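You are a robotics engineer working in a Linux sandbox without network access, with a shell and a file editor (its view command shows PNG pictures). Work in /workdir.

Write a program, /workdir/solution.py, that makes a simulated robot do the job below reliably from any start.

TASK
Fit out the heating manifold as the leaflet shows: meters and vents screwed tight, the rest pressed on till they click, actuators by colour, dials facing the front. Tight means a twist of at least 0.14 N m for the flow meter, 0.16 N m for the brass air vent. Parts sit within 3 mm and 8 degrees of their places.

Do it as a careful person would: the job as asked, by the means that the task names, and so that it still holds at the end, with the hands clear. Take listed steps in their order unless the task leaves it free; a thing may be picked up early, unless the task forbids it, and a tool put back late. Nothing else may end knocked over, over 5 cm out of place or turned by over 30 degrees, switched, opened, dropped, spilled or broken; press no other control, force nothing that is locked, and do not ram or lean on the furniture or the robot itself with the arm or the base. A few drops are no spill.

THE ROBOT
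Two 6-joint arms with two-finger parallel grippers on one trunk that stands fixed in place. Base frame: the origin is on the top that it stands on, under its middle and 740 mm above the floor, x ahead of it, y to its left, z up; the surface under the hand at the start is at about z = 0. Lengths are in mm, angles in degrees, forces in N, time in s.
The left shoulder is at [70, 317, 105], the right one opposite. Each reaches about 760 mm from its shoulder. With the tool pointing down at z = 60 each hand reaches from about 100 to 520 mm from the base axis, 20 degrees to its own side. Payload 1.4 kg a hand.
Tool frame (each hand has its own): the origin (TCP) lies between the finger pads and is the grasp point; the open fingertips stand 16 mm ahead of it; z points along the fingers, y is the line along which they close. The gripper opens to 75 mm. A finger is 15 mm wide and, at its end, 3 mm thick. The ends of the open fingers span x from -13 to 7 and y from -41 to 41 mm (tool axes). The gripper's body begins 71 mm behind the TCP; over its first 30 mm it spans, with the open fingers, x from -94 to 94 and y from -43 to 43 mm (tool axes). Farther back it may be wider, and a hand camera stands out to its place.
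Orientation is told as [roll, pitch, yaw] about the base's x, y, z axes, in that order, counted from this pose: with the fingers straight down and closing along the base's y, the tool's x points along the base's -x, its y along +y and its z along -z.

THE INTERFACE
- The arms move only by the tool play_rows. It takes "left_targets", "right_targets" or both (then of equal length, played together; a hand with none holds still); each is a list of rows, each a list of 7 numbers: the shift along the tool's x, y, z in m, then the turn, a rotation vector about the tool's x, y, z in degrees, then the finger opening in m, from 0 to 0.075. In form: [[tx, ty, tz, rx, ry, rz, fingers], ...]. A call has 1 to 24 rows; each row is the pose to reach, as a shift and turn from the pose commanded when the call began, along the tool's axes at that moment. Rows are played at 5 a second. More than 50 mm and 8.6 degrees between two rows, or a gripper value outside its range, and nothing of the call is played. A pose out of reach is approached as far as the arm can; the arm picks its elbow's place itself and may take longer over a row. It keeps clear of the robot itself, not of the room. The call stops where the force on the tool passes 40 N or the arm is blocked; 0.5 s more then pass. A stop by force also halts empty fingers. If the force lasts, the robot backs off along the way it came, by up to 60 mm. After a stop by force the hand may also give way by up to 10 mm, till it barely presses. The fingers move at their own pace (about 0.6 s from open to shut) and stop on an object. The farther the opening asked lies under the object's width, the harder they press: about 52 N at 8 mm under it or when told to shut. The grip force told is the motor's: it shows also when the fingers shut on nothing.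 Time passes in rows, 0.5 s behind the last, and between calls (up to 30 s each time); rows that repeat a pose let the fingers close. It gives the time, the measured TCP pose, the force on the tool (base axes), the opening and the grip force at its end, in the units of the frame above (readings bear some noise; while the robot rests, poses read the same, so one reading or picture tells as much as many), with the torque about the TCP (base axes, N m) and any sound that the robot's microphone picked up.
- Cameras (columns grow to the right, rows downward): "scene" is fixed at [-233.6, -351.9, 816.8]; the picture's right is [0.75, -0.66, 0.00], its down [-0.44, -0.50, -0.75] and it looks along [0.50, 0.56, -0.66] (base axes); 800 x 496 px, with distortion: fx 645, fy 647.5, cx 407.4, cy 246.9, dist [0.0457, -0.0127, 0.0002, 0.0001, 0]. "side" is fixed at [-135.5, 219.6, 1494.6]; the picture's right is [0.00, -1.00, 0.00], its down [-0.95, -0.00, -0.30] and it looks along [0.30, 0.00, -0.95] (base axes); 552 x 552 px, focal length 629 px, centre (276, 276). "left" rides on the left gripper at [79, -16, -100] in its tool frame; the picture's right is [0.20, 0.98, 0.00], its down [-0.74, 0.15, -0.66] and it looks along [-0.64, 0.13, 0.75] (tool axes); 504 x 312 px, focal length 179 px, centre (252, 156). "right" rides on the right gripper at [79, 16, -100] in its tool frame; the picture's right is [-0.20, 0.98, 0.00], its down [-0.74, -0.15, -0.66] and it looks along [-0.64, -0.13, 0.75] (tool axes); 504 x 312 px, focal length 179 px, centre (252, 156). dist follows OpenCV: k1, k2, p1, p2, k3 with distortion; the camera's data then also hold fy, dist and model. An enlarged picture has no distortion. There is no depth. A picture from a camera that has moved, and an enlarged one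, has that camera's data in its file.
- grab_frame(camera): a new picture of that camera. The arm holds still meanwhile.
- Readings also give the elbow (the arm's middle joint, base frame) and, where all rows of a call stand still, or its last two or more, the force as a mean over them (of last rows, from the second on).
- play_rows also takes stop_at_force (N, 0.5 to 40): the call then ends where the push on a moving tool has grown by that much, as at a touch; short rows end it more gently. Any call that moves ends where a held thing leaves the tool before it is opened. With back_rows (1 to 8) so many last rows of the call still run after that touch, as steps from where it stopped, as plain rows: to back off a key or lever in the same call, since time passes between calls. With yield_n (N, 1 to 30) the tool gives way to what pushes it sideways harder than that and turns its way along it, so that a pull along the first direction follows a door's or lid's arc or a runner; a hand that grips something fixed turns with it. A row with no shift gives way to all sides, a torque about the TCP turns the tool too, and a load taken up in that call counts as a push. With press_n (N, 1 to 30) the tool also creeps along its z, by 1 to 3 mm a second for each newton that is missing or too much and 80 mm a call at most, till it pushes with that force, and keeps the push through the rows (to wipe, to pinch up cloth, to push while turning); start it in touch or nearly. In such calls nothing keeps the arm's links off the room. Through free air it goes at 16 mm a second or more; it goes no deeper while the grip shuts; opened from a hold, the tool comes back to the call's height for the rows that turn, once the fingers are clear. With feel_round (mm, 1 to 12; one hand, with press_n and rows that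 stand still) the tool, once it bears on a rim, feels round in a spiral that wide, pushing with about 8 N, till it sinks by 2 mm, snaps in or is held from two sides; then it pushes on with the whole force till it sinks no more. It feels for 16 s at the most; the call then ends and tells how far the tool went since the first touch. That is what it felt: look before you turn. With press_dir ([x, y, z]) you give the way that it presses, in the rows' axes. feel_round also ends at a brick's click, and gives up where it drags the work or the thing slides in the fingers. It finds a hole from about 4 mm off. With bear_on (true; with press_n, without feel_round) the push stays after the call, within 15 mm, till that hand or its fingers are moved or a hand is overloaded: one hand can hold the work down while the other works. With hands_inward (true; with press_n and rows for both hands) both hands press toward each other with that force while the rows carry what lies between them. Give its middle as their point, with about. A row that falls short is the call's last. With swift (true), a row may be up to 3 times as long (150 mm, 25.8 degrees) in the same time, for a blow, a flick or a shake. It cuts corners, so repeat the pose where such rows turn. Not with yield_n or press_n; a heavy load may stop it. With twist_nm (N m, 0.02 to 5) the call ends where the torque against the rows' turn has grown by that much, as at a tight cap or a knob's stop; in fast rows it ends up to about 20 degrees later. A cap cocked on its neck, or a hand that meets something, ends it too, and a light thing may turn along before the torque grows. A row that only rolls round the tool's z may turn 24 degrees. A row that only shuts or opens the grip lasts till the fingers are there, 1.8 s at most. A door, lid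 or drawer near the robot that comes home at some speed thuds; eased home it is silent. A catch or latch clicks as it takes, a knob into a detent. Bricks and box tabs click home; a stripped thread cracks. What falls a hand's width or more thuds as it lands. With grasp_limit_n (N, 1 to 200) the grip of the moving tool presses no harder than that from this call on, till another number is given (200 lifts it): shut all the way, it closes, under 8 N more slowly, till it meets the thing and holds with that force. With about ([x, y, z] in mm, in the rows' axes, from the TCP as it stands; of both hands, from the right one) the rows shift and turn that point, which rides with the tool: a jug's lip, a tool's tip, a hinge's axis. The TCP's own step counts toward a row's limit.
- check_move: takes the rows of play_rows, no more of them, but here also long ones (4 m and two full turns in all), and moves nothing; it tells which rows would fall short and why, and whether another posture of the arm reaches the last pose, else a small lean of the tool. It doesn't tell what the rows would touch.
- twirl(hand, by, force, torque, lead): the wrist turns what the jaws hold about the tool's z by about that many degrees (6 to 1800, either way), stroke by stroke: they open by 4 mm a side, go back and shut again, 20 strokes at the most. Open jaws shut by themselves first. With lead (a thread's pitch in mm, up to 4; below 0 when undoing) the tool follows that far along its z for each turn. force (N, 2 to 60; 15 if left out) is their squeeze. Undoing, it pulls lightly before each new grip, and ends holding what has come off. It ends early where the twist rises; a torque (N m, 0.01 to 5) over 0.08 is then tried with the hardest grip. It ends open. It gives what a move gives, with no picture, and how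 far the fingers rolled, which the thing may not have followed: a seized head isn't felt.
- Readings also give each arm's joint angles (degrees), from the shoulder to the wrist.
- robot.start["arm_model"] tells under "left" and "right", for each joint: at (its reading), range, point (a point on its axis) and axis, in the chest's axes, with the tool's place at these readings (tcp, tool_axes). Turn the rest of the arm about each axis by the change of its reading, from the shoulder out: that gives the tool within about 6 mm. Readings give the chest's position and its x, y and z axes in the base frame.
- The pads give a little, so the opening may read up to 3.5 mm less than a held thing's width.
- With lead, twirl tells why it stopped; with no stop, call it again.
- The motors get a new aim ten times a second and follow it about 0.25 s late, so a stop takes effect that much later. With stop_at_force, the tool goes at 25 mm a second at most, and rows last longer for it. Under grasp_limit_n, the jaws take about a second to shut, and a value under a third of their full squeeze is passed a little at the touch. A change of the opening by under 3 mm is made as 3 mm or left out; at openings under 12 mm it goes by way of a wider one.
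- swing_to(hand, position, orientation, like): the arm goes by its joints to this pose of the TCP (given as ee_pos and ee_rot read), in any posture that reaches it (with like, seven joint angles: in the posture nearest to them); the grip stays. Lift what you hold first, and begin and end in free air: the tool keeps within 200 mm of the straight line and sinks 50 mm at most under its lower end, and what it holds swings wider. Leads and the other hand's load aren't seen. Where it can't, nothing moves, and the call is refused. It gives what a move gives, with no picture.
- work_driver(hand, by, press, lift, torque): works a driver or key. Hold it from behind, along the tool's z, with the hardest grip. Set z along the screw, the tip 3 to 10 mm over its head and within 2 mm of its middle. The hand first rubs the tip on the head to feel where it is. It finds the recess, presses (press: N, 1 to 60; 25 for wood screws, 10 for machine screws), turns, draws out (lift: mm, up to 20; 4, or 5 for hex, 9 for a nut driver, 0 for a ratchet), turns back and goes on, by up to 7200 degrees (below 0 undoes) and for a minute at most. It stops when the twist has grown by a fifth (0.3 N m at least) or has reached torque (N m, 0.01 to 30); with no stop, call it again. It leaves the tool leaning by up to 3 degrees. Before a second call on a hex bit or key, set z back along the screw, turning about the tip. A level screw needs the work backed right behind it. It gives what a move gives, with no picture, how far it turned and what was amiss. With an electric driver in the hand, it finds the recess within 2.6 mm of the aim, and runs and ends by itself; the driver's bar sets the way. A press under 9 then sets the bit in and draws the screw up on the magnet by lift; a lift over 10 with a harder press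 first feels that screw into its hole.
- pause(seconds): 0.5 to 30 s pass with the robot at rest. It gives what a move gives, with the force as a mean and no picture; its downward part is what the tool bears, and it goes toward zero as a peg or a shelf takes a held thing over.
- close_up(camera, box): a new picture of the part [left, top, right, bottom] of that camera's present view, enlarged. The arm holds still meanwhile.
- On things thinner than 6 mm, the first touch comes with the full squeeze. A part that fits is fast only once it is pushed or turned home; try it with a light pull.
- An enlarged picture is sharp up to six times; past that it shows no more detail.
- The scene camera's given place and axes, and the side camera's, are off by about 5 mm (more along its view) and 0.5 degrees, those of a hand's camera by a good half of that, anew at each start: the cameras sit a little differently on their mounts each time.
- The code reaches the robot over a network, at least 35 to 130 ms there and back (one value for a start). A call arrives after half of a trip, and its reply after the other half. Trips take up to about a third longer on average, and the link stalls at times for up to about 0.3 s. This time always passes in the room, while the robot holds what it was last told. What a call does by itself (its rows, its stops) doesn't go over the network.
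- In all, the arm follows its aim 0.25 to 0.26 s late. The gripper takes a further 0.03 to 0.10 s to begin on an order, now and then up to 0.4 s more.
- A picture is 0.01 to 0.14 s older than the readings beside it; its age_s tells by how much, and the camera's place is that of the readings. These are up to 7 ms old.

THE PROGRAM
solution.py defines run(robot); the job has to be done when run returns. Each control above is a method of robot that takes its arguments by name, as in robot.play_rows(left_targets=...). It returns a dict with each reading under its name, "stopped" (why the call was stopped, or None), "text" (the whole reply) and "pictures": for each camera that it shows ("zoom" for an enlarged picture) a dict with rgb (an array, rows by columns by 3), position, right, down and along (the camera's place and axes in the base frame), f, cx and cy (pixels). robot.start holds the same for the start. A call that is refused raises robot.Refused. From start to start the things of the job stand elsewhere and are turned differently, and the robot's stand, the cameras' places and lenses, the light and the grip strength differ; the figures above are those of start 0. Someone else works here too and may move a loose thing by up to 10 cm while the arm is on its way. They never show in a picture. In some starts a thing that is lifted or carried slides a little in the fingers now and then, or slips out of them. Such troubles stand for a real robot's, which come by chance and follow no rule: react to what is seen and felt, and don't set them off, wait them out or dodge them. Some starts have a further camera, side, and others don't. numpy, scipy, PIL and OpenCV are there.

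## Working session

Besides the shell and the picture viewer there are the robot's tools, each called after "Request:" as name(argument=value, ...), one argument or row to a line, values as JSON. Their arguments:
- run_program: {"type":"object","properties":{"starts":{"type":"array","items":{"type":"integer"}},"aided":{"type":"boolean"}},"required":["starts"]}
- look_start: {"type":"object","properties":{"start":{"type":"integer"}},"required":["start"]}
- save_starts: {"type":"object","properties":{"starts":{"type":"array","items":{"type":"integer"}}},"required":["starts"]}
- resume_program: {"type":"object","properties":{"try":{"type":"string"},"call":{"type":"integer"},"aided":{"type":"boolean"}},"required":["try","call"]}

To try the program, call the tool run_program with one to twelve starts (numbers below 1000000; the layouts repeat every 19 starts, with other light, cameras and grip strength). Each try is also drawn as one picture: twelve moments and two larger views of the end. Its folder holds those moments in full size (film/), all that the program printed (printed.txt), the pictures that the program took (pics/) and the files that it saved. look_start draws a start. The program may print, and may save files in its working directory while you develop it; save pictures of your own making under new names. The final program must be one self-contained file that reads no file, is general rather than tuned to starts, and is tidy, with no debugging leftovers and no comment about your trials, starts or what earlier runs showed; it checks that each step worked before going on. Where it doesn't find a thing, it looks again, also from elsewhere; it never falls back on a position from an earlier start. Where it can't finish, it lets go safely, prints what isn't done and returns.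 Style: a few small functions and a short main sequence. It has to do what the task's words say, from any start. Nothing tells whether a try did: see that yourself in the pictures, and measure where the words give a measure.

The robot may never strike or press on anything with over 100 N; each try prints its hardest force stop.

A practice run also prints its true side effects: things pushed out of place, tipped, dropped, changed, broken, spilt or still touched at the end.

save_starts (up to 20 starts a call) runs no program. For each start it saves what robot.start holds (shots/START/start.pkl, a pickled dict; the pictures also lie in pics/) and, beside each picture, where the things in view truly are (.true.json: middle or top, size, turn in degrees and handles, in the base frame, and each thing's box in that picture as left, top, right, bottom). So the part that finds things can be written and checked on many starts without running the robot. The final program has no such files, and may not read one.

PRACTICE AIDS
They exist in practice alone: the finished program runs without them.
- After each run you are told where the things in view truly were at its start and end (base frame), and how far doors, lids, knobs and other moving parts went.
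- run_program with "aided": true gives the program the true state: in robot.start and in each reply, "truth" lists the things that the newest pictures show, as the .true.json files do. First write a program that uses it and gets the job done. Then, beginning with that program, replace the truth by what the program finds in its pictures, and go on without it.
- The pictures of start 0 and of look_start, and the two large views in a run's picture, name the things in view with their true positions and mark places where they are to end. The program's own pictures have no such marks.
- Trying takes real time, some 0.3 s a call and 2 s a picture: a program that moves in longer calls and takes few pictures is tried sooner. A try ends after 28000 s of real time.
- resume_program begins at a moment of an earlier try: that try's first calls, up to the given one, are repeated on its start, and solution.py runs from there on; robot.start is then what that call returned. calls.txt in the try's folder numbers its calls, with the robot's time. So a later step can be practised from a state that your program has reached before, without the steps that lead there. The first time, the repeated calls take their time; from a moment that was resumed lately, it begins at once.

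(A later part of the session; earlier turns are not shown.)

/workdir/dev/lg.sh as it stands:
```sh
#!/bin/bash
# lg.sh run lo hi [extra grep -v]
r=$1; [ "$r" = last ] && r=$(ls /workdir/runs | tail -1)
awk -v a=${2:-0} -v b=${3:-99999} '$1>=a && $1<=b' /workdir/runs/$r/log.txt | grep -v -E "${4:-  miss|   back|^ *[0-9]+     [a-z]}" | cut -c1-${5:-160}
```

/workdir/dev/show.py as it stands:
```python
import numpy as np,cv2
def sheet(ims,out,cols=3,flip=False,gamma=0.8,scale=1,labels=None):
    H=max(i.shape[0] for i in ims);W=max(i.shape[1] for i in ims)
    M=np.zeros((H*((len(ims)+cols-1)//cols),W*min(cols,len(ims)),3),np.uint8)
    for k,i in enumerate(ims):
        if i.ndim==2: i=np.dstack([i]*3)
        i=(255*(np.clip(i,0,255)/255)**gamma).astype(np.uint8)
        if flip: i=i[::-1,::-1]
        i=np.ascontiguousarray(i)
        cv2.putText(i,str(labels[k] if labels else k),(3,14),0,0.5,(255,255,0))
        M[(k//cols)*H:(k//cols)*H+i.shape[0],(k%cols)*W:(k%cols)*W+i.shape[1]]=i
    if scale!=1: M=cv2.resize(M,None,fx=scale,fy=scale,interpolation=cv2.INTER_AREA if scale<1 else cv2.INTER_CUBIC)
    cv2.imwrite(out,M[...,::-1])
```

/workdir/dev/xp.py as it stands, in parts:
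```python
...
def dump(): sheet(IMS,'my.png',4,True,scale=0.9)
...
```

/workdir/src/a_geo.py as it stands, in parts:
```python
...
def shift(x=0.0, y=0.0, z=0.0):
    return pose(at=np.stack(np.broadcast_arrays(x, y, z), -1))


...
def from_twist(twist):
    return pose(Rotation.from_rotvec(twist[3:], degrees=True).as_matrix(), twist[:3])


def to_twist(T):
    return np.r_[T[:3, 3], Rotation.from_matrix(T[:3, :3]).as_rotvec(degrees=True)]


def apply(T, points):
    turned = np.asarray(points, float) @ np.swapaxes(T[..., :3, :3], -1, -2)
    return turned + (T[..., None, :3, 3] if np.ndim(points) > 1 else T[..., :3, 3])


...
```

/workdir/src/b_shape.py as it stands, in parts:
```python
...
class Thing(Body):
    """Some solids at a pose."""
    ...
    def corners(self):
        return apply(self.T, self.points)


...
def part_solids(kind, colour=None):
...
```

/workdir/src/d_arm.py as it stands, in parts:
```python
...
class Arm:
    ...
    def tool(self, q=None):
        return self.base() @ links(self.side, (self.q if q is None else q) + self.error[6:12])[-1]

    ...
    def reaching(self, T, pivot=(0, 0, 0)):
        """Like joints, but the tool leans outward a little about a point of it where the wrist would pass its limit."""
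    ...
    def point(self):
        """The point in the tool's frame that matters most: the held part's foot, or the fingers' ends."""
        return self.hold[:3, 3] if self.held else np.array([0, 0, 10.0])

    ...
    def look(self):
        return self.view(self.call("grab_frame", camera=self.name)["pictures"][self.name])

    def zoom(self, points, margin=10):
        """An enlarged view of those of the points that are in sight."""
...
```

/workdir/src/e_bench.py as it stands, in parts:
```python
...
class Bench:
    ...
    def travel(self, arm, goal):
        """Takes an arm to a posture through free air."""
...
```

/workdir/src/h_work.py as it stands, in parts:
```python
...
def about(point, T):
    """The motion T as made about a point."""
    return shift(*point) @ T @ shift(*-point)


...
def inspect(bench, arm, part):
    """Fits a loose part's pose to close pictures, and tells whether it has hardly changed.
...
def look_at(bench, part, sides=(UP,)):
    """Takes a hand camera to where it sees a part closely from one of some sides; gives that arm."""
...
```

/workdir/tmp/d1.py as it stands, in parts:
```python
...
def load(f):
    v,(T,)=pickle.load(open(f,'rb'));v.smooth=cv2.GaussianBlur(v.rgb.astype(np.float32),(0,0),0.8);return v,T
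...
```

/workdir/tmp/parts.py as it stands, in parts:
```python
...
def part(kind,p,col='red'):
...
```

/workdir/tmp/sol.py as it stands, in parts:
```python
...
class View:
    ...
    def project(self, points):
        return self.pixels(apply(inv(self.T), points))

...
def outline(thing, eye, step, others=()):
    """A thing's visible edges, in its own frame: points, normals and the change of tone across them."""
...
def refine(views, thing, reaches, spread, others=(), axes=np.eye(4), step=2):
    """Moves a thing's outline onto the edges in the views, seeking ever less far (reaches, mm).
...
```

Request:
resume_program(
  try="070_start208",
  call=1548,
)

```text
start 208: the program ran to its end; ended at 3137 s after 116 calls; force stops 0; side effects: none; picture: runs/071_start208/film.png
truly, at the start (base frame, mm): flow meter middle [203.0, -217.0, 53.0], turned -84.0 degrees; flow meter middle [210.0, -283.0, 53.0], turned -84.0 degrees; flow meter middle [217.0, -349.0, 53.0], turned -84.0 degrees; flow meter middle [266.0, -211.0, 53.0], turned -84.0 degrees; red locking collar middle [614.0, 434.0, 11.0], turned 164.0 degrees; red locking collar middle [328.0, 365.0, 11.0], turned -67.0 degrees; red locking collar middle [185.0, 322.0, 11.0], turned 118.0 degrees; red locking collar middle [336.0, 294.0, 11.0], turned 173.0 degrees; brass air vent middle [273.0, -276.0, 52.0], turned -84.0 degrees; brass air vent middle [280.0, -342.0, 52.0], turned -84.0 degrees; green actuator middle [417.0, 257.0, 26.0], turned -101.0 degrees; yellow actuator middle [297.0, 528.0, 21.0], turned 61.0 degrees; purple actuator middle [452.0, 324.0, 26.0], turned -110.0 degrees; orange actuator middle [258.0, 344.0, 26.0], turned -63.0 degrees; blue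 valve handle middle [566.0, 342.0, 9.0], turned 44.0 degrees; dial thermometer middle [417.0, -207.0, 7.0], turned 0.0 degrees
truly, at the end (base frame, mm): flow meter middle [285.0, 60.0, 121.0], turned -74.0 degrees; flow meter middle [285.0, -40.0, 121.0], turned 50.0 degrees; flow meter middle [285.0, 10.0, 121.0], turned 60.0 degrees; flow meter middle [285.0, 110.0, 121.0], turned -27.0 degrees; red locking collar middle [285.0, -40.0, 95.0], turned 28.0 degrees; red locking collar middle [285.0, 110.0, 95.0], turned -66.0 degrees; red locking collar middle [285.0, 60.0, 95.0], turned 106.0 degrees; red locking collar middle [285.0, 10.0, 95.0], turned -141.0 degrees; brass air vent middle [375.0, -106.0, 160.0], turned 4.0 degrees; brass air vent middle [285.0, -106.0, 120.0], turned 18.0 degrees; green actuator middle [375.0, 110.0, 156.0], turned -73.0 degrees; yellow actuator middle [375.0, 60.0, 156.0], turned 111.0 degrees; purple actuator middle [375.0, 10.0, 156.0], turned -153.0 degrees; orange actuator middle [375.0, -40.0, 156.0], turned 177.0 degrees; red valve handle middle [285.0, 232.0, 104.0], turned 90.0 degrees; blue valve handle middle [375.0, 232.0, 144.0], turned 91.0 degrees
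True
```

```bash
cd /workdir; grep -v -E "miss|   at" runs/071_start208/log.txt | cut -c1-150 | head -70
```

```text
1552   inspect dial -0.01 0.48 [-3.4  4.4 -0.2] [ -0.    0.  -18.3]
1554   inspect dial 0.42 0.75 [-6.3 19.9  0.3] [ -0.   -0.  -79.2]
1554 RESULT 80 [ 0.3 -0.7 -0.1  0.8  0.  -0. ]
1557   inspect dial 0.25 0.79 [-3.6  0.2 -0.7] [ 0.  -0.  17.8]
1557 RESULT -60 [ -0.7 -36.2  13.5 -42.2   0.    0. ]
1560   inspect dial -0.05 0.42 [ 0.7  6.8 -0.3] [-0. -0. 20.]
1562   inspect dial 0.47 0.81 [-29.4  12.4   0.2] [   0.   -0. -179.]
1562 RESULT 180 [ 0.2 -0.8 -0.9  1.   0.  -0. ]
1565   inspect dial -0.14 0.47 [ 5.2  3.4 -0.3] [-0.  -0.  15.7]
1567   inspect dial 0.37 0.77 [-16.   21.6  -1.3] [   0.   -0. -118.]
1567 RESULT 120 [-1.4  0.   0.7  2.   0.   0. ]
1570   inspect dial 0.23 0.84 [0.1 9.3 0.5] [ -0.    0.  -28.8]
1570 RESULT 30 [ 0.5 -0.2 -1.1  1.2 -0.  -0. ]
1570 == dial
1570  pick dial [ 221.4 -370.4    7. ] 2.45 right 35
1570  drag 2.54
1574   inspect dial 0.23 0.75 [-0.   1.5  0.3] [-0.  -0.   0.9]
1580   grip 38.40 for 40 50.50
1583   held 0.68 [-1.1  0.2  4.3  0.3  2.7 -0.1] of 0.68 0.66 0.67 4.00
1583  deliver 7.75 [  87.7 -601.2    7.3]
1583    carry -2.35 4.75 [42. 42. 42. 40. 36. 35. 41. 46. 46.]
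1586   held 0.63 [-0.1 -0.1  0.2 -0.1 -0.1 -0.4] of 0.63 0.63 0.63 0.00
1591   down [-1.2  0.4  0.1  0.  -0.1 -0.4]
1593  pick dial [ 118.8 -583.8    7.2] 9.18 right 15
1597   inspect dial 0.19 0.70 [ 2.  -0.4 -3.7] [-0.   0.  -0.4]
1603   grip 38.40 for 40 49.70
1606   held 0.77 [ 1.8  0.   1.8 -0.4  1.2  0.5] of 0.77 0.76 0.76 0.00
1606  deliver 9.87 [293.8 192.6  84.5]
1606    carry -2.80 21.98 [ 38.  74. 101. 100. 178. 270. 270. 248. 169.]
1612   seat 0.89 [-0.9  1.7  0.5]
1614   held 0.60 [ 0.1  0.   0.3  0.2 -2.1 -0.8] of 0.60 0.58 0.58 0.00
1619   lowered [ 1.6 -0.1 22. ] tilt 0.96 [0.1, -0.2, 3.4]
1620    push 0 [ 0.9 -0.4 17.8] [0.0, -1.3, 0.0]
1621    push 0 [ 1.1 -0.4 17. ] [0.2, -1.3, 1.5]
1622    push 4 [ 0.2 -0.1 14.1] [0.5, -0.3, 4.2]
1623    push 7 [-0.4  0.4  6.6] [0.5, -1.9, 7.0]
1624    push 7 [-0.7  0.2  5.8] [-1.2, -2.0, 9.8]
1625   rests [ 1.4 -0.6  8. ]
1627   turn dial -166.50 124.88 510.24 5
1632   seat 0.83 [-0.8 -1.  -0.7]
1640   grip 13.20 for 14 50.10
1641   turned [  1.8   3.4   8.6   1.   -0.6 -41.8]
1643   turn dial -41.78 41.78 696.16 0
1648   seat 0.81 [-0.2  1.2 -1.1]
1654   grip 13.20 for 14 50.50
1655   turned [-1.   1.2  8.1 -0.1 -0.  -1. ]
1656   ! play_rows heard: snap
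1656    push 10 [-1.3 -0.3 -0.3] [-0.8, 0.4, 8.9]
1663   seat 0.91 [ 0.1  0.9 -0.2]
1664   check dial 0.50 [ 0.8  0.3 -0.4 -0.1  0.1  0.3] thought -0.96 print 7.72 eye [-69.  27. 172.]
```

```bash
cd /workdir; for a in "209 960 972" "209 1490 1503" "210 1665 1676" "211 1368 1384" "212 1585 1593"; do set -- $a; echo "=== $1"; dev/lg.sh 070_start$1 $2 $3 | cut -c1-210; done
```

```text
=== 209
 960   grip 40.80 for 42 51.80
 961    push 10 [-1.1  0.3  1.3] [0.9, -0.2, 15.3]
 962   ! play_rows heard: snap
 962    push 17 [-2.   0.3 -0.3] [1.1, 0.3, 22.0]
 965 == yellow actuator
 965  pick yellow actuator [380.6 714.4  21.4] 5.78 left 11
 970   inspect yellow actuator 0.31 0.47 [0.1 2.1 5.2] [-0.1 -0.   0.4]
 970   colours yellow* 346 purple 315 orange 326
 970 !! SETBACK a pose is out of reach
 970  pick yellow actuator [380.7 716.5  26.6] 5.79 left 10
=== 209
1495    at [ 2.1  1.8 -3.8 -0.5  0.  -0.4]
1496   grip 38.40 for 40 52.10
1499   held 0.71 [ 0.5 -0.7  4.3 -0.   0.2 -0.4] of 0.71 0.70 0.70 0.00
1499  deliver 10.59 [284.3 360.8  84.5]
1499    carry -2.57 21.98 [ 38.  73.  49.  69.  98. 132. 162. 175. 169.]
1500   ! play_rows stopped in row 5 (left hand): the held thing left the tool; the commanded pose is now the measured one
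1501 !! SETBACK stopped in row 5 (left hand): the held thing left the tool; the commanded pose is now the measured one
1501   lost at [189.  34.  70.]
=== 210
1665   grip 38.50 for 40 52.60
1666   turned [-2.   0.5  8.3  0.2  0.2  1.1]
1667    push 10 [-2.8 -0.4  6.4] [0.3, 0.5, 13.0]
1668    push 17 [-4.6 -2.3  2.9] [-0.6, 0.6, 20.2]
1669    push 17 [-4.3 -2.   0.8] [-0.3, -0.8, 21.4]
1670    push 23 [-5.9 -2.5 -2.4] [-2.3, -0.9, 25.6]
1671    push 23 [-5.3 -3.  -2.6] [-1.7, -0.3, 27.8]
1672    push 28 [-5.1 -4.2 -3.3] [-2.5, 0.1, 33.8]
1673   ! play_rows heard: snap | stopped in row 5 (left hand): the force on the tool passed its limit at 40 N (the readings are from after the stop); the comman
1674 !! SETBACK stopped in row 5 (left hand): the force on the tool passed its limit at 40 N (the readings are from after the stop); the commanded pose is now t
1676   turn dial 1.69 -1.69 590.73 5
=== 211
1372    at [-0.8  0.4 -0.6 -0.1 -0.2 -0.1]
1373   grip 38.70 for 40 52.20
1374   turned [-0.6  1.   7.   0.4 -0.   0.4]
1375    push 10 [-2.1  1.7  3.6] [0.0, -0.6, 12.6]
1376    push 10 [-2.   1.9  3.1] [-1.3, -0.4, 14.5]
1377    push 17 [-4.1  2.5 -1.5] [-0.8, -0.5, 18.5]
1378    push 17 [-4.5  2.3 -3.4] [-0.9, -0.7, 19.7]
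1379    push 23 [-6.2  2.2 -5. ] [-1.7, 0.3, 26.8]
1380    push 28 [-6.7  3.  -6.4] [-2.0, -0.5, 30.0]
1381   ! play_rows heard: snap | stopped in row 6 (left hand): the force on the tool passed its limit at 40 N (the readings are from after the stop); the comman
1382 !! SETBACK stopped in row 6 (left hand): the force on the tool passed its limit at 40 N (the readings are from after the stop); the commanded pose is now t
1384   turn dial 0.61 -0.61 590.98 5
=== 212
1587   inspect dial 0.36 0.84 [-1.4  0.8  0.5] [ 0.  -0.  -0.4]
1591   ! play_rows right hand out of reach, approached as far as the arm can: row 4 (row 4: the arm would meet the robot's body; short by 3.0 mm and 0.0 degrees
1592 !! SETBACK a pose is out of reach
1593  pick dial [ 161.4 -260.9    7.7] 1.93 right 50
1593  drag 4.23
```

```bash
cd /workdir; dev/lg.sh 070_start210 1125 1345 | grep -v -E "push|seat" | cut -c1-120 | head -70
```

```text
1125   inspect blue handle 0.33 0.85 [-0.  -0.7 -0.2] [-0.  -0.   0.7]
1125   colours red -413 blue* 776
1132    at [-1.1  0.9 -0.   0.  -0.2  0.1]
1133   grip 58.50 for 60 53.30
1136   held 0.60 [-0.5 -0.4  2.2 -0.3  0.8  0.9] of 0.49 0.60 0.41 -4.00
1136  deliver 10.35 [385.2 540.7 130.9]
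1136    carry -2.69 21.62 [ 40.  43.  39.  45.  57.  70. 146. 184. 177.]
1144   held 0.51 [-0.4  0.2  0.7  0.1  0.1  0.1] of 0.51 0.51 0.46 -8.00
1153   lowered [ 2.4  2.  10.9] tilt 2.31 [0.5, 0.1, 2.8]
1157   rests [ 2.7  1.1 10.5]
1164   held 0.57 [-0.4  0.3  0.6  0.1  0.2  0. ] of 0.57 0.57 0.57 0.00
1171   lowered [ 1.   3.2 12.6] tilt 2.30 [-0.5, -1.0, 4.7]
1175   rests [ 1.   1.4 12.6]
1182   held 0.51 [-0.1  0.4  0.2  0.1 -0.1  0.2] of 0.51 0.51 0.51 0.00
1189   lowered [ 5.2  1.8 11.3] tilt 2.43 [-0.7, 0.6, 2.9]
1193   rests [ 4.4  1.5 12. ]
1200   held 0.52 [-0.1  0.5  0.2  0.1 -0.4  0.2] of 0.52 0.52 0.51 -8.00
1205   lowered [ 1.4  1.6 12.4] tilt 2.48 [0.0, -1.2, 3.7]
1209   rests [ 0.6  1.5 12.9]
1216   held 0.62 [-0.3  0.2  0.5  0.1 -0.2 -0. ] of 0.62 0.62 0.55 -4.00
1223   lowered [ 5.6  3.6 11.1] tilt 2.22 [0.0, 0.6, 1.8]
1227   rests [ 4.8  3.5 11.7]
1228 !! SETBACK the blue handle does not go on
1230   held 0.54 [-0.3 -0.1  0.5  0.1 -0.  -0.1] of 0.54 0.54 0.51 -4.00
1230  deliver 9.05 [385.2 540.7 130.9]
1230    carry 0.00 19.51 [175. 175. 175. 176. 176. 177. 177. 177. 177.]
1237   held 0.54 [-0.2 -0.   0.3 -0.1  0.1 -0.1] of 0.54 0.54 0.51 -4.00
1242   lowered [ 3.2  2.3 13.3] tilt 2.89 [-1.0, -0.2, 2.8]
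1246   rests [ 2.   1.6 13.4]
1253   held 0.55 [-0.5 -0.1  0.9 -0.1 -0.2 -0.2] of 0.52 0.52 0.55 -4.00
1258   lowered [ 1.9  3.8 13.5] tilt 2.81 [-0.6, 1.4, 4.3]
1262   rests [ 1.2  2.8 13.9]
1269   held 0.56 [-0.3 -0.1  0.5 -0.1  0.3 -0.1] of 0.55 0.55 0.56 -4.00
1272   lowered [ 4.7  3.1 13.6] tilt 2.87 [-1.0, -0.4, 3.8]
1276   rests [ 2.4  2.4 13.9]
1283   held 0.55 [ 0.4 -0.1 -0.7 -0.1  0.2 -0. ] of 0.55 0.55 0.55 0.00
1286   lowered [ 0.8  3.  13.3] tilt 2.73 [-0.2, -0.8, 2.6]
1290   rests [ 0.9  1.6 13.2]
1297   held 0.56 [-0.1 -0.1  0.4 -0.1 -0.4 -0.1] of 0.55 0.55 0.56 -4.00
1306   lowered [ 6.8  3.2 12.7] tilt 2.36 [-0.7, -1.0, 3.2]
1310   rests [ 5.3  3.  13.8]
1311 !! SETBACK the blue handle does not go on
1313   held 0.62 [ 0.4 -0.1 -0.6 -0.2 -0.  -0.1] of 0.62 0.62 0.62 0.00
1313  deliver 6.61 [385.2 540.7 130.9]
1313    carry 0.00 19.73 [175. 175. 175. 176. 176. 177. 177. 177. 177.]
1320   held 0.60 [ 0.3 -0.1 -0.4 -0.2 -0.3 -0.1] of 0.60 0.60 0.60 0.00
1325   lowered [ 3.4  2.  12.8] tilt 3.23 [-0.7, 1.0, 4.2]
1329   rests [ 1.8  0.7 12.9]
1336   held 0.64 [ 0.2 -0.3 -0.2 -0.2 -0.2 -0.1] of 0.64 0.64 0.52 -4.00
1343   lowered [ 1.8  3.6 12.4] tilt 2.64 [-1.6, -0.6, 2.4]
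```

```bash
cd /workdir; dev/lg.sh 070_start210 1343 1400 | grep -v -E "push" | cut -c1-120 | head -30; grep -E "^11(3[7-9]|4[0-9]|5[0-7]) " runs/070_start210/log.txt | cut -c1-100;  grep -E "^1[1-4].. +seat" runs/070_start210/log.txt | cut -c1-60 | head -18 | tr '\n' ' '; grep -E "^11(1[5-9]|2[0-5]) +pick" runs/070_start210/log.txt; python dev/pick.py 3 210:1136:held 210:1144:held 210:1142:seat 210:1253:held 210:1336:held 210:1334:seat; cat dev/pick.py | head
```

```text
1343   lowered [ 1.8  3.6 12.4] tilt 2.64 [-1.6, -0.6, 2.4]
1347   rests [ 1.4  2.9 12.9]
1352   seat 0.85 [ 0.2 -0.  -0.5]
1354   held 0.62 [ 0.2  0.  -0.2 -0.2 -0.3 -0. ] of 0.62 0.62 0.62 0.00
1359   lowered [ 5.   1.9 11.5] tilt 2.48 [0.2, -0.3, 2.7]
1363   rests [ 4.5  1.7 12. ]
1368   seat 0.86 [-0.4  0.1  0.1]
1370   held 0.65 [ 0.2 -0.3 -0.2 -0.2 -0.2 -0.2] of 0.65 0.65 0.65 0.00
1373   lowered [ 0.8  2.9 12.6] tilt 2.16 [-0.3, -1.0, 3.8]
1377   rests [ 0.5  1.9 12.8]
1382   seat 0.89 [ 0.4 -0.7  0.2]
1384   held 0.67 [ 0.1 -0.2 -0.1 -0.2 -0.2 -0.2] of 0.67 0.67 0.67 0.00
1391   lowered [ 5.9  1.  10.7] tilt 1.97 [-0.1, -0.3, 2.9]
1395   rests [5.1 1.3 4.8]
1140    miss [ 1.  -2.7 -1.9]
1142   seat 0.87 [-4.2  0.1  0.5]
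1144   held 0.51 [-0.4  0.2  0.7  0.1  0.1  0.1] of 0.51 0.51 0.46 -8.00
1146    miss [-0.9  0.9 -0.3]
1148    miss [0.  2.2 0.7]
1150    miss [-0.1  1.  -0.5]
1152    miss [-0.1 -0.5 -1.3]
1153   lowered [ 2.4  2.  10.9] tilt 2.31 [0.5, 0.1, 2.8]
1154    push 0 [ 2.1  2.  11.4] [0.9, -1.4, 0.4]
1155    push 4 [ 2.3  1.8 10.6] [2.6, -0.4, 4.4]
1156    push 7 [2.6 1.  9.5] [2.5, 0.0, 7.8]
1157   rests [ 2.7  1.1 10.5]
1111   seat 0.89 [-0.5 -0.8  1.2] 1142   seat 0.87 [-4.2  0.1  0.5] 1162   seat 0.85 [-0.4  0.1 -0.7] 1180   seat 0.87 [-0.3 -0.4  0.3] 1198   seat 0.90 [-0.2  0.4  0. ] 1214   seat 0.89 [ 0.9 -1.8 -0.2] 1235   seat 0.83 [-3.7 -0.8  0.1] 1251   seat 0.88 [ 0.3 -0.5 -0. ] 1267   seat 0.83 [-1.1  1.1 -0. ] 1281   seat 0.87 [-0.3  0.2  0.2] 1295   seat 0.88 [ 0.6 -1.3 -0.2] 1318   seat 0.81 [-3.4 -1.4  0.4] 1334   seat 0.84 [-0.7  0.9  0. ] 1352   seat 0.85 [ 0.2 -0.  -0.5] 1368   seat 0.86 [-0.4  0.1  0.1] 1382   seat 0.89 [ 0.4 -0.7  0.2] 1402   seat 0.76 [-0.7 -0.2  1. ] 1479   seat 0.88 [-2.5 -1.2 -0.2] 1120  pick blue handle [ 97.2 628.9   8.9] 9.62 left 9
"""pick.py cols run:call[:pattern] ... -> tmp/s.png"""
import sys,glob,cv2
sys.path.insert(0,'/workdir/dev')
from show import sheet
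F=[]
for a in sys.argv[2:]:
    r,c,*p=a.split(':');run=sorted(glob.glob(f'/workdir/runs/*_start{r}'))[-1]
    F+=sorted(glob.glob(f'{run}/snaps/{int(c):04d}_*{p[0] if p else ""}*jpg'))
cols=int(sys.argv[1])
sheet([cv2.imread(f)[...,::-1] for f in F],'/workdir/tmp/s.png',cols,labels=[f.split('/')[-3][9:]+' '+f.split('/')[-1][:-4] for f in F],gamma=0.7,scale=min(1,3/cols)*0.9)
```

View /workdir/tmp/s.png

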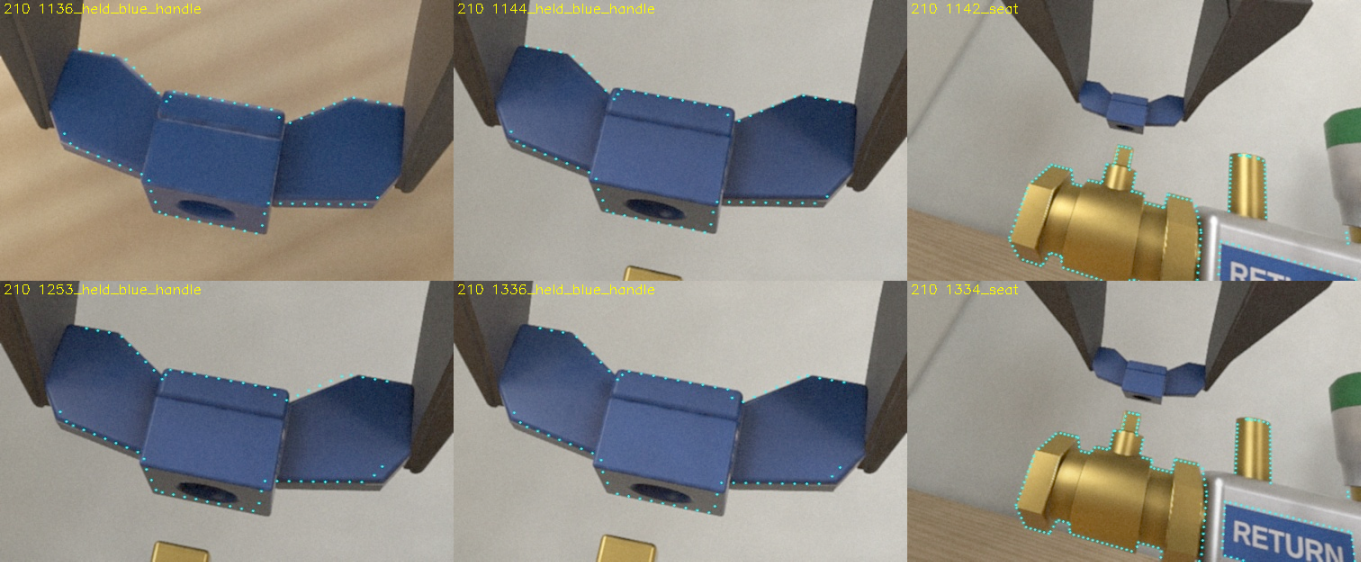

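```bash
cd /workdir; sed -n 1,60p src/c_sight.py; grep -n "handle" src/b_shape.py; ls runs/070_start210/pics | grep -E "^114[2-4]"; cat runs/070_start210/pics/1144*json; ls runs/070_start210/states | grep -E "^1[123]" | tr '\n' ' '; cat dev/sv.py | head -20
```

```text
from b_shape import *
# ---------------------------------------------------------------- fitting shapes to pictures


class View:
    """A picture with its camera's pose."""

    def __init__(self, picture, T):
        self.rgb, self.T, self.f = picture["rgb"], T, picture["f"]
        self.centre, self.gripper = np.array([picture["cx"], picture["cy"]]), []
        if picture.get("dist") is not None:
            lens, plain = (np.array([[self.f, 0, picture["cx"]], [0, fy, picture["cy"]], [0, 0, 1]])
                           for fy in (picture.get("fy", self.f), self.f))
            self.rgb = cv2.undistort(self.rgb, lens, np.array(picture["dist"], float), None, plain)
        self.size = np.array(self.rgb.shape[1::-1])
        self.smooth, self.toned = cv2.GaussianBlur(self.rgb.astype(np.float32), (0, 0), 0.8), {}

    def tones(self, blur):
        if blur not in self.toned:
            self.toned[blur] = tone(cv2.GaussianBlur(self.smooth, (0, 0), blur / 1.5))
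        return self.toned[blur]

    def pixels(self, in_camera):
        return in_camera[..., :2] / np.maximum(in_camera[..., 2:], 1e-3) * self.f + self.centre

    def project(self, points):
        return self.pixels(apply(inv(self.T), points))

    def shows(self, pixels, border=3):
        return ((pixels > border) & (pixels < self.size - border)).all(-1)

    def unhidden(self, things):
        """A picture that is 1 but for 0 where the things or the gripper are."""
        mask = np.ones(self.rgb.shape[:2], np.float32)
        for thing in (*things, *self.gripper):
            for points in (apply(inv(self.T) @ thing.T, solid.points) for solid in thing.solids):
                points[:, 2] = np.maximum(points[:, 2], 5)
                cv2.fillConvexPoly(mask, cv2.convexHull(self.pixels(points).astype(np.int32)), 0)
        return cv2.erode(mask, np.ones((5, 5)))

    def worth(self, points, things):
        """How well a sheet of points is seen: 1 from straight above at 250 mm."""
        in_camera = apply(inv(self.T), points)
        pixels, distance = self.pixels(in_camera), norm(in_camera, axis=-1)
        seen = sample(self.unhidden(things), pixels) * self.shows(pixels) * (in_camera[..., 2] > 20)
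        return seen * steepness(self.T[2, 3] - points[..., 2], distance)


def steepness(height, distance):
    return np.minimum(250 / distance, 1.2) ** 2 * (np.maximum(height, 0) / distance) ** 3


def camera_pose(picture):
    return pose(np.array([picture["right"], picture["down"], picture["along"]]).T, picture["position"])


def sample(image, pixels):
    pixels = (pixels - 0.5).astype(np.float32)
    return cv2.remap(image, pixels[..., 0], pixels[..., 1], cv2.INTER_LINEAR, borderMode=cv2.BORDER_REPLICATE)

167:    elif kind == "handle":
1142_zoom.json
1142_zoom.png
1105_orange_actuator.pkl 1120_blue_handle.pkl 1134_blue_handle.pkl 1228_blue_handle.pkl 1311_blue_handle.pkl 1395_blue_handle.pkl import sys,pickle,glob,json,time
sys.path[:0]=['/workdir/src','/workdir/dev']
from f_find import *
from show import sheet
import dbg
def load(f):
    b=pickle.load(open(f,'rb'))
    for v in b.views: v.smooth=cv2.GaussianBlur(v.rgb.astype(np.float32),(0,0),0.8)
    return b
def surveyed(s): return load(sorted(glob.glob(f'/workdir/runs/*_start{s}/states/*_survey.pkl'))[-1])
def topimg(b,h=14,views=None,k=2):
    P=cells(b,h);tot=0;W=1e-9
    for v in views or b.views:
        w=v.worth(P,[b.manifold]);tot=tot+w[...,None]*np.log(sample(v.smooth,v.project(P))+6);W=W+w
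    im=np.clip(np.exp(tot/W[...,None])*1.3,0,255).astype(np.uint8)
    im[(W>0.003)!=cv2.erode((W>0.003)*1.0,np.ones((3,3)))]=(0,0,255);im[(W>0.1)!=cv2.erode((W>0.1)*1.0,np.ones((3,3)))]=(0,255,0)
    im=cv2.resize(im,None,fx=k,fy=k)
    for t in b.visible(b.manifold):
        for s in t.solids:
            u=(apply(inv(b.manifold.T)@t.T,s.points)-(-340,-640,0))[:,1::-1]/CELL*k+k/2cat: 'runs/070_start210/pics/1144*json': No such file or directory
```

```bash
cd /workdir; sed -n 140,210p src/b_shape.py; ls runs/070_start210/pics | tr '\n' ' ' | grep -o -E "\b11[34][0-9]_[a-z]+.png" | tr '\n' ' '; cat runs/070_start210/pics/1142_zoom.json; grep -E "^ *11(3[4-6]|4[0-4])\b" runs/070_start210/calls.txt | cut -c1-120
```

```text
def label_solids(colours):
    return [Solid(colour, apply(BARS[1], box((-19.15, -19), (y - 20.2, y + 20.2), (54.2, 76.1))))
            for y, colour in zip(PORTS, colours)]


def part_solids(kind, colour=None):
    if kind == "meter":
        shapes = [("brass", lathe([(9.3, 0), (9.3, 10)])), ("brass", lathe([(12.5, 10), (12.5, 11.5)])),
                  ("brass", lathe([(12, 11), (12, 20.8)])), ("dark", lathe([(11.1, 20.8), (11.1, 34.5)])),
                  ("glass", lathe([(9.7, 34.5), (9.7, 67.3), (7.7, 70)]))]
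    elif kind == "vent":
        shapes = [("brass", lathe([(7.5, 0), (7.5, 9)])), ("brass", lathe([(10.7, 9), (10.7, 17)])),
                  ("brass", lathe([(11.3, 16.3), (15.3, 19.3), (15.3, 46)])),
                  ("brass", lathe([(17, 45.4), (17, 51), (15, 55.5)])),
                  ("dark", lathe([(4.1, 55.5), (4.1, 64), (3.1, 65)]))]
    elif kind == "collar":
        shapes = [("red", lathe([(15.9, 0), (16.5, 0.6), (16.5, 21.4), (15.9, 22)])),
                  ("hollow", disc(13.3, 0)), ("hollow", disc(13.3, 22))]
    elif kind == "collar in the air":
        shapes = [*ring("red", [(13.7, 0), (15.9, 0), (16.5, 0.6), (16.5, 21.4), (15.9, 22), (13.7, 22)]),
                  *ring("hollow", [(13.4, 0.4), (13.8, 0.4), (13.8, 21.6), (13.4, 21.6)])]
    elif kind == "actuator":
        shapes = [("white", lathe([(19.3, 0), (19.6, 10)])), ("white", lathe([(20, 9), (21, 10), (21, 33.7)])),
                  (colour, lathe([(21, 33.7), (21, 46.3), (17.7, 51.5)])),
                  ("white", lathe([(8.1, 51.5), (8.1, 52)])), ("shade", disc(15.3, 0))]
    elif kind == "handle":
        wing = np.array([(x, y, z) for x, z in ((9, 4), (9, 15.1), (26.4, 7.3), (30, 13), (28.5, 23), (20, 23))
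                         for y in (-3.4, 3.4)])
        shapes = [(colour, box((-9, 9), (-9, 9), (0, 16))), (colour, wing), (colour, wing * (-1, 1, 1))]
    else:
        back = shift(z=51) @ ry(90)
        shapes = [("mirror", points) for points in (
            lathe([(20, -7.3), (20, 4.5)], back), disc(20, 4.5, back), disc(18, 7, back),
            lathe([(2.9, 0), (3.9, 1.5), (3.9, 24.3)]), lathe([(7.2, 24.3), (7.2, 29)]), lathe([(3.5, 29), (3.5, 32)]))]
    return [Solid(*shape) for shape in shapes]


LEAFLET = [Solid("white", apply(ry(29), box((0, 1), (-210, 210), (0, 297)))),
           Solid("steel", [(x, y, z) for x, z in ((4, 0), (240, 0), (140, 245)) for y in (-195, 195)])]
RACK = [Solid("wood", box((-94, 94), (-100, 100), (0, 28)))]
RACK_HOLES = dict(meter=[(-64, 66), (-64, 0), (-64, -66), (0, 66)], vent=[(0, 0), (0, -66)])


def gripper_solids(opening):
    solids = [Solid("finger", box((-96, 4), (-48, 48), (-80, -50)))]
    for side in (-1, 1):
        blade = [(x, side * (opening / 2 + t), z) for x, z, thick in
                 ((7, 16, 3), (-8, 16, 3), (8, -48, 27), (-50, -30, 20), (-50, -48, 27)) for t in (0, thick)]
        solids += [Solid("finger", blade),
                   Solid("finger", box((-96, 8), (side * opening / 2, side * (opening / 2 + 27)), (-60, -36)))]
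    return solids


FINGER = ((14.5, -5, 3), (10, -9, 5), (5, -13, 7), (0, -17, 9), (-6, -23, 11), (-13, -32, 14), (-22, -46, 18),
          (-33, -72, 22), (-44, -92, 27), (-58, -92, 27))
HAND = np.array([(x, y, -76, 16) for x in (-84, -58, -32, -7) for y in (-36, -12, 12, 36)]
                + [(-44, 0, z, 33) for z in (-95, -120, -145, -170)], float)
SIGHT_LINE = np.linspace((60, 12, -100, 6), (28, 5, -44, 6), 4)
CAMERA_HOUSING = np.insert(box((-7, 7), (-7, 7), (-23, -9)), 3, 8.5, axis=1)


def finger_balls(opening):
    """Balls that fill the fingers; FINGER lists height, rear edge and thickness."""
    balls = []
    for (z, rear, thick), side in product(FINGER, (-1, 1)):
        r = thick / 2
        for x in np.linspace(7 - r, min(rear + r, 7 - r), int((7 - rear) / (r + 1)) + 1):
            balls.append((x, side * (opening / 2 + r), z, r))
    return np.array(balls)
1141_left.png 1142_zoom.png {"position": [324.7, 593.8, 131.8], "right": [-0.4368, 0.898, -0.0526], "down": [0.3303, 0.2144, 0.9192], "along": [0.8368, 0.3842, -0.3902], "f": 613.2, "cx": 262.3, "cy": 363.4, "age_s": 0.093}1134 2261.4 s play_rows
1135 2261.5 s grab_frame
1136 2261.6 s close_up
1140 2275.6 s play_rows
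1141 2275.7 s close_up
1142 2275.8 s grab_frame
1143 2276.0 s grab_frame
1144 2276.2 s close_up
```

```bash
cd /workdir; cat > dev/cfg.py <<'E'
import glob,os,pickle,copy
states=glob.glob('/workdir/runs/070_start210/states/*');steps=[14];halt=False
def exp(b,S):
    arm=[a for a in b.arms if a.held][0];part=arm.held;seat=S[14][1];out=[]
    def grab():
        v=arm.zoom(part.corners(),14);w=arm.look()
        out.append((v,w,part.T.copy(),arm.tool(),arm.width))
    grab()
    b.travel(arm,arm.reaching(shift(z=35)@seat@inv(arm.hold),arm.point()))
    grab()
    pickle.dump(out,open('/workdir/tmp/h210.pkl','wb'))
E
```

```text
(no output)
```

Request:
resume_program(
  try="070_start210",
  call=1134,
)

```text
start 210: the program ran to its end; ended at 2274 s after 6 calls; force stops 0; side effects: mani blue handle is still touched; picture: runs/072_start210/film.png
truly, at the start (base frame, mm): flow meter middle [313.0, 130.0, 53.0], turned -107.0 degrees; flow meter middle [294.0, 67.0, 53.0], turned -107.0 degrees; flow meter middle [274.0, 4.0, 53.0], turned -107.0 degrees; flow meter middle [374.0, 111.0, 53.0], turned -107.0 degrees; red locking collar middle [296.0, 691.0, 11.0], turned -148.0 degrees; red locking collar middle [125.0, 426.0, 11.0], turned 54.0 degrees; red locking collar middle [226.0, 485.0, 11.0], turned -59.0 degrees; red locking collar middle [186.0, 767.0, 11.0], turned -169.0 degrees; brass air vent middle [355.0, 48.0, 52.0], turned -107.0 degrees; brass air vent middle [336.0, -15.0, 52.0], turned -107.0 degrees; green actuator middle [322.0, 517.0, 26.0], turned -56.0 degrees; yellow actuator middle [384.0, 804.0, 21.0], turned -3.0 degrees; purple actuator middle [445.0, 557.0, 21.0], turned 51.0 degrees; orange actuator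 middle [448.0, 659.0, 26.0], turned -78.0 degrees; red valve handle middle [536.0, 404.0, 9.0], turned -78.0 degrees; blue valve handle middle [87.0, 620.0, 9.0], turned -126.0 degrees
truly, at the end (base frame, mm): flow meter middle [285.0, 260.0, 121.0], turned -8.0 degrees; flow meter middle [285.0, 410.0, 121.0], turned -10.0 degrees; flow meter middle [285.0, 360.0, 121.0], turned -43.0 degrees; flow meter middle [285.0, 310.0, 121.0], turned -40.0 degrees; red locking collar middle [285.0, 360.0, 95.0], turned 138.0 degrees; red locking collar middle [285.0, 410.0, 95.0], turned 145.0 degrees; red locking collar middle [285.0, 260.0, 95.0], turned -105.0 degrees; red locking collar middle [285.0, 310.0, 95.0], turned 103.0 degrees; brass air vent middle [285.0, 194.0, 120.0], turned -70.0 degrees; brass air vent middle [375.0, 194.0, 160.0], turned -51.0 degrees; green actuator middle [375.0, 410.0, 156.0], turned 63.0 degrees; yellow actuator middle [375.0, 360.0, 156.0], turned 142.0 degrees; purple actuator middle [375.0, 310.0, 156.0], turned -123.0 degrees; orange actuator middle [375.0, 260.0, 156.0], turned -169.0 degrees; red valve handle middle [536.0, 404.0, 9.0], turned -78.0 degrees; blue valve handle middle [377.0, 533.0, 175.0], turned 90.0 degrees
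```

```bash
cd /workdir; cat > tmp/h1.py <<'E'
import sys,pickle
sys.path[:0]=['/workdir/src','/workdir/dev']
from h_work import *
from show import sheet
D=pickle.load(open('tmp/h210.pkl','rb'))
ims=[];labs=[]
def draw(v,th,others,k=2):
    im=cv2.resize(v.rgb,None,fx=k,fy=k,interpolation=cv2.INTER_CUBIC)
    if th:
        P,N,E=outline(th,v.T[:3,3],1.5,others)
        for u in v.project(apply(th.T,P))*k: cv2.circle(im,tuple(((u-0.5)*16).astype(int).tolist()),16,(255,255,0),-1,cv2.LINE_AA,4)
    return im[::-1,::-1]
for v,w,T,tool,width in D:
    S=part_solids('handle','blue');others=w.gripper;res=[]
    for p in range(-30,31,6):
        G=tool@about(np.array([0,0,6.]),ry(p))@inv(tool)@T
        F,s=refine([v],Thing(S,G),[3,2,1,0.7],[2,1.5,2,1.5,4,1.5],others,tool)
        res.append((s,F));print(p,round(s,2),to_twist(inv(tool)@F@inv(T)@tool),apply(inv(T),F[:3,3]))
    ims+=[draw(v,None,others),draw(v,Thing(S,max(res,key=lambda r:r[0])[1]),others)]
sheet(ims,'tmp/s.png',2,gamma=0.55,scale=0.8)
E
python tmp/h1.py
```

```text
-30 0.47 [  4.6  -0.6   2.5   0.  -29.5   0.2] [-0.6 -8.6  1.9]
-24 0.66 [  4.3  -0.1   1.8  -0.2 -24.6   0.4] [ 0.1 -7.   1. ]
-18 0.56 [  3.5  -0.3   1.4   0.  -18.7   0.5] [-0.2 -5.5  0.3]
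-12 0.45 [ 1.7 -0.7  0.9  0.  -8.1  0. ] [-0.7 -2.8 -0.3]
-6 0.47 [ 1.4 -0.4  0.4 -0.3 -2.6  1.1] [-0.1 -0.8 -1. ]
0 0.64 [ 0.8 -0.4  0.4 -0.2  2.4  0.7] [-0.2  0.5 -1.3]
6 0.68 [ 0.8 -0.4  0.3 -0.1  3.7  0.5] [-0.2  1.  -1.4]
12 0.58 [ 0.2 -0.4  0.2 -0.2  7.9  0.5] [-0.2  2.4 -1.4]
18 0.57 [-0.3 -0.7 -0.7 -0.2 14.9  0.5] [-0.6  5.4 -1.4]
24 0.43 [-0.8 -0.8 -0.7 -0.1 19.8  0.4] [-0.7  7.  -1.2]
30 0.34 [-3.1 -0.9 -0.  -0.3 28.2  0.1] [-0.8  8.7  0.5]
-30 0.5 [  4.3  -0.5   2.8  -0.  -28.3   0. ] [-0.5 -8.7  1.8]
-24 0.49 [  3.8   0.1   2.   -0.3 -22.9   0.5] [ 0.2 -7.   1. ]
-18 0.53 [  3.3  -0.2   1.6   0.  -18.    0.4] [-0.2 -5.6  0.3]
-12 0.47 [  2.2  -0.6   1.3   0.  -11.1  -0. ] [-0.6 -3.9 -0.3]
-6 0.48 [ 1.1 -0.7  0.4  0.2 -4.3 -0.1] [-0.7 -1.4 -0.4]
0 0.41 [ 0.4 -0.4  1.1  0.2 -0.9 -0.2] [-0.5 -1.2 -0.5]
6 0.45 [ 0.2 -0.4  1.4  0.2  0.2  0. ] [-0.5 -1.2 -0.5]
12 0.33 [-1.9  0.4  1.2  0.1 12.2 -0.1] [ 0.4  2.3 -0.1]
18 0.31 [-3.3 -0.4  1.6 -0.4 20.6  0.3] [-0.3  4.4  0.5]
24 0.34 [-3.2 -0.2  0.8 -0.4 24.2  0.4] [-0.   6.5  0.5]
30 0.33 [-3.1 -0.8  0.2 -0.1 28.7  0. ] [-0.8  8.6  0.5]
```

View /workdir/tmp/s.png

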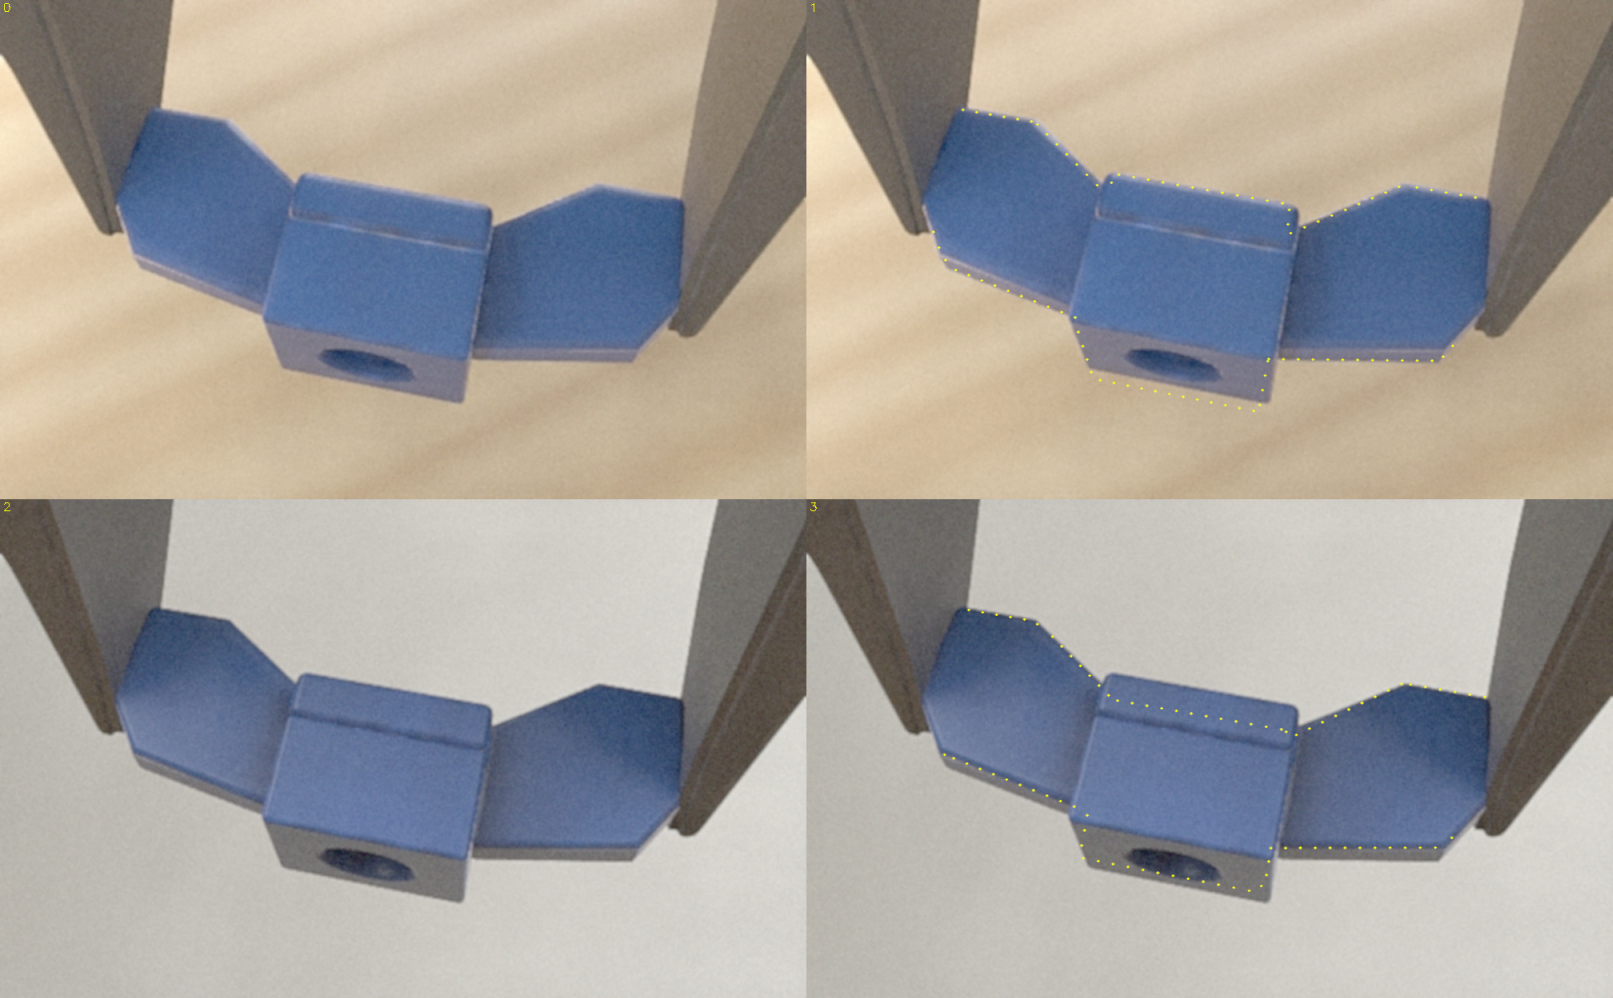

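```bash
cd /workdir; cat > tmp/h2.py <<'E'
import sys,pickle
sys.path[:0]=['/workdir/src','/workdir/dev']
from h_work import *
from scipy.optimize import least_squares
D=pickle.load(open('tmp/h210.pkl','rb'));v,w,T,tool,width=D[1]
e=apply(inv(T),v.T[:3,3]);print('eye',e,v.size);sy=np.sign(e[1])
px=lambda x,y:v.size-np.array([x,y-499])/1.6
sx=np.sign(v.project(apply(T,(9,0,0)))[0]-v.project(apply(T,(-9,0,0)))[0])  # +x is left on sheet if sx>0
def pts(d):
    hx,hy,hz,st,wt,x1,z1,x2,z2,x3,x4,z0=d
    return [((hx,hy,hz),(301,675)),((-hx,hy,hz),(491,707)),((hx,hy,st),(291,712)),((-hx,hy,st),(489,746)),((hx,hy,0),(264,817)),((-hx,hy,0),(468,857)),((hx,-hy,0),(282,866)),((-hx,-hy,0),(463,902)),((0,0,0),(367,864)),
     ((x3,wt,23),(154,608)),((x4,wt,23),(229,621)),((x2,wt,z2),(117,704)),((x1,wt,z1),(133,754)),((x1,-wt,z1),(140,768)),((-x4,wt,23),(599,685)),((-x3,wt,23),(683,699)),((-x2,wt,z2),(681,803)),((-x1,wt,z1),(639,849)),((-x1,-wt,z1),(633,861))]
d0=np.array([9,9,16,12,3.4,26.4,7.3,30,13,28.5,20,4.])
for wgt in (30,0.5):
    def f(p):
        F=T@from_twist(p[:6]);P=pts(p[6:])
        return np.r_[np.concatenate([v.project(apply(F,np.array(a)*(sx,sy,1)))-px(*b) for a,b in P]),(p[6:]-d0)*wgt*np.array([1,1,1,.01,1,1,1,30,1,1,1,1])]
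    r=least_squares(f,np.r_[np.zeros(6),d0]);print(r.x[:6],r.x[6:],np.abs(r.fun[:38]).max(),r.fun[:38].std())
E
python tmp/h2.py; grep -h "grip .* for 18 " runs/06*/log.txt runs/07*/log.txt | awk '{print $3}' | tr '\n' ' '; grep -h -o '"name": "blue valve handle[^}]*' start0/pics/000_scene*true.json shots/*/pics/*scene.true.json 2>/dev/null | head -2 | cut -c1-300
```

```text
eye [-13.5 128.4 -30.5] [504 312]
[-0.4  0.1 -1.3  1.6 -0.2  0.9] [ 9.2  9.  16.  11.9  3.3 26.4  7.2 30.  12.9 28.5 20.   4. ] 8.916330800395883 3.473045081546114
[-0.2 -0.4 -0.4  2.3 -0.3  0.4] [10.   8.4 15.5 11.4  2.1 26.5  5.9 30.  11.3 29.2 20.5  4. ] 1.4950641577610497 0.5505932214980881
17.40 17.40 17.40 17.40 17.50 17.50 17.30 17.30 17.60 17.60 17.40 17.40 17.40 17.40 17.50 17.50 17.60 17.60 17.60 17.60 17.40 17.60 17.60 17.60 17.40 17.40 17.60 17.40 "name": "blue valve handle", "centre": [621.0, 540.0, 9.0], "size": [60.0, 18.0, 23.0], "yaw": 140.0, "tilt": 90, "foot_top_z": [0.0, 18.0], "box": [411, 147, 438, 157]
"name": "blue valve handle", "centre": [87.0, 620.0, 9.0], "size": [60.0, 18.0, 23.0], "yaw": -126.0, "tilt": 90, "foot_top_z": [0.0, 18.0], "box": [379, 158, 403, 170]
```

```bash
cd /workdir; cat > dev/cfg.py <<'E'
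import glob,os,pickle,copy
states=glob.glob('/workdir/runs/070_start210/states/*');steps=[14];halt=False
def exp(b,S):
    out=[]
    part=[p for p in b.parts if p.name=='red handle'][0]
    for az,el in ((0,3),(0,.6),(60,.6),(120,.6),(180,.6),(240,.6),(300,.6),(90,1.2),(270,1.2)):
        try:
            arm=look_at(b,part,[apply(rz(az),(1,0,el))]);inspect(b,arm,part)
            out.append((arm.zoom(part.corners(),14),arm.look(),part.T.copy(),arm.tool(),arm.width))
        except Setback as e: log(e)
    pickle.dump(out,open('/workdir/tmp/h210b.pkl','wb'))
E
sed -i 's/(p\[6:\]-d0)\*wgt\*np.array(\[1,1,1/(p[6:]-d0)*wgt*np.array([1,30,1/' tmp/h2.py; python tmp/h2.py | tail -1
```

```text
[-0.2 -0.8 -0.3  1.5 -0.3  0.6] [10.   9.  15.4 11.3  2.1 26.5  6.  30.  11.4 29.2 20.5  4. ] 1.438991514864398 0.5848062264362319
```

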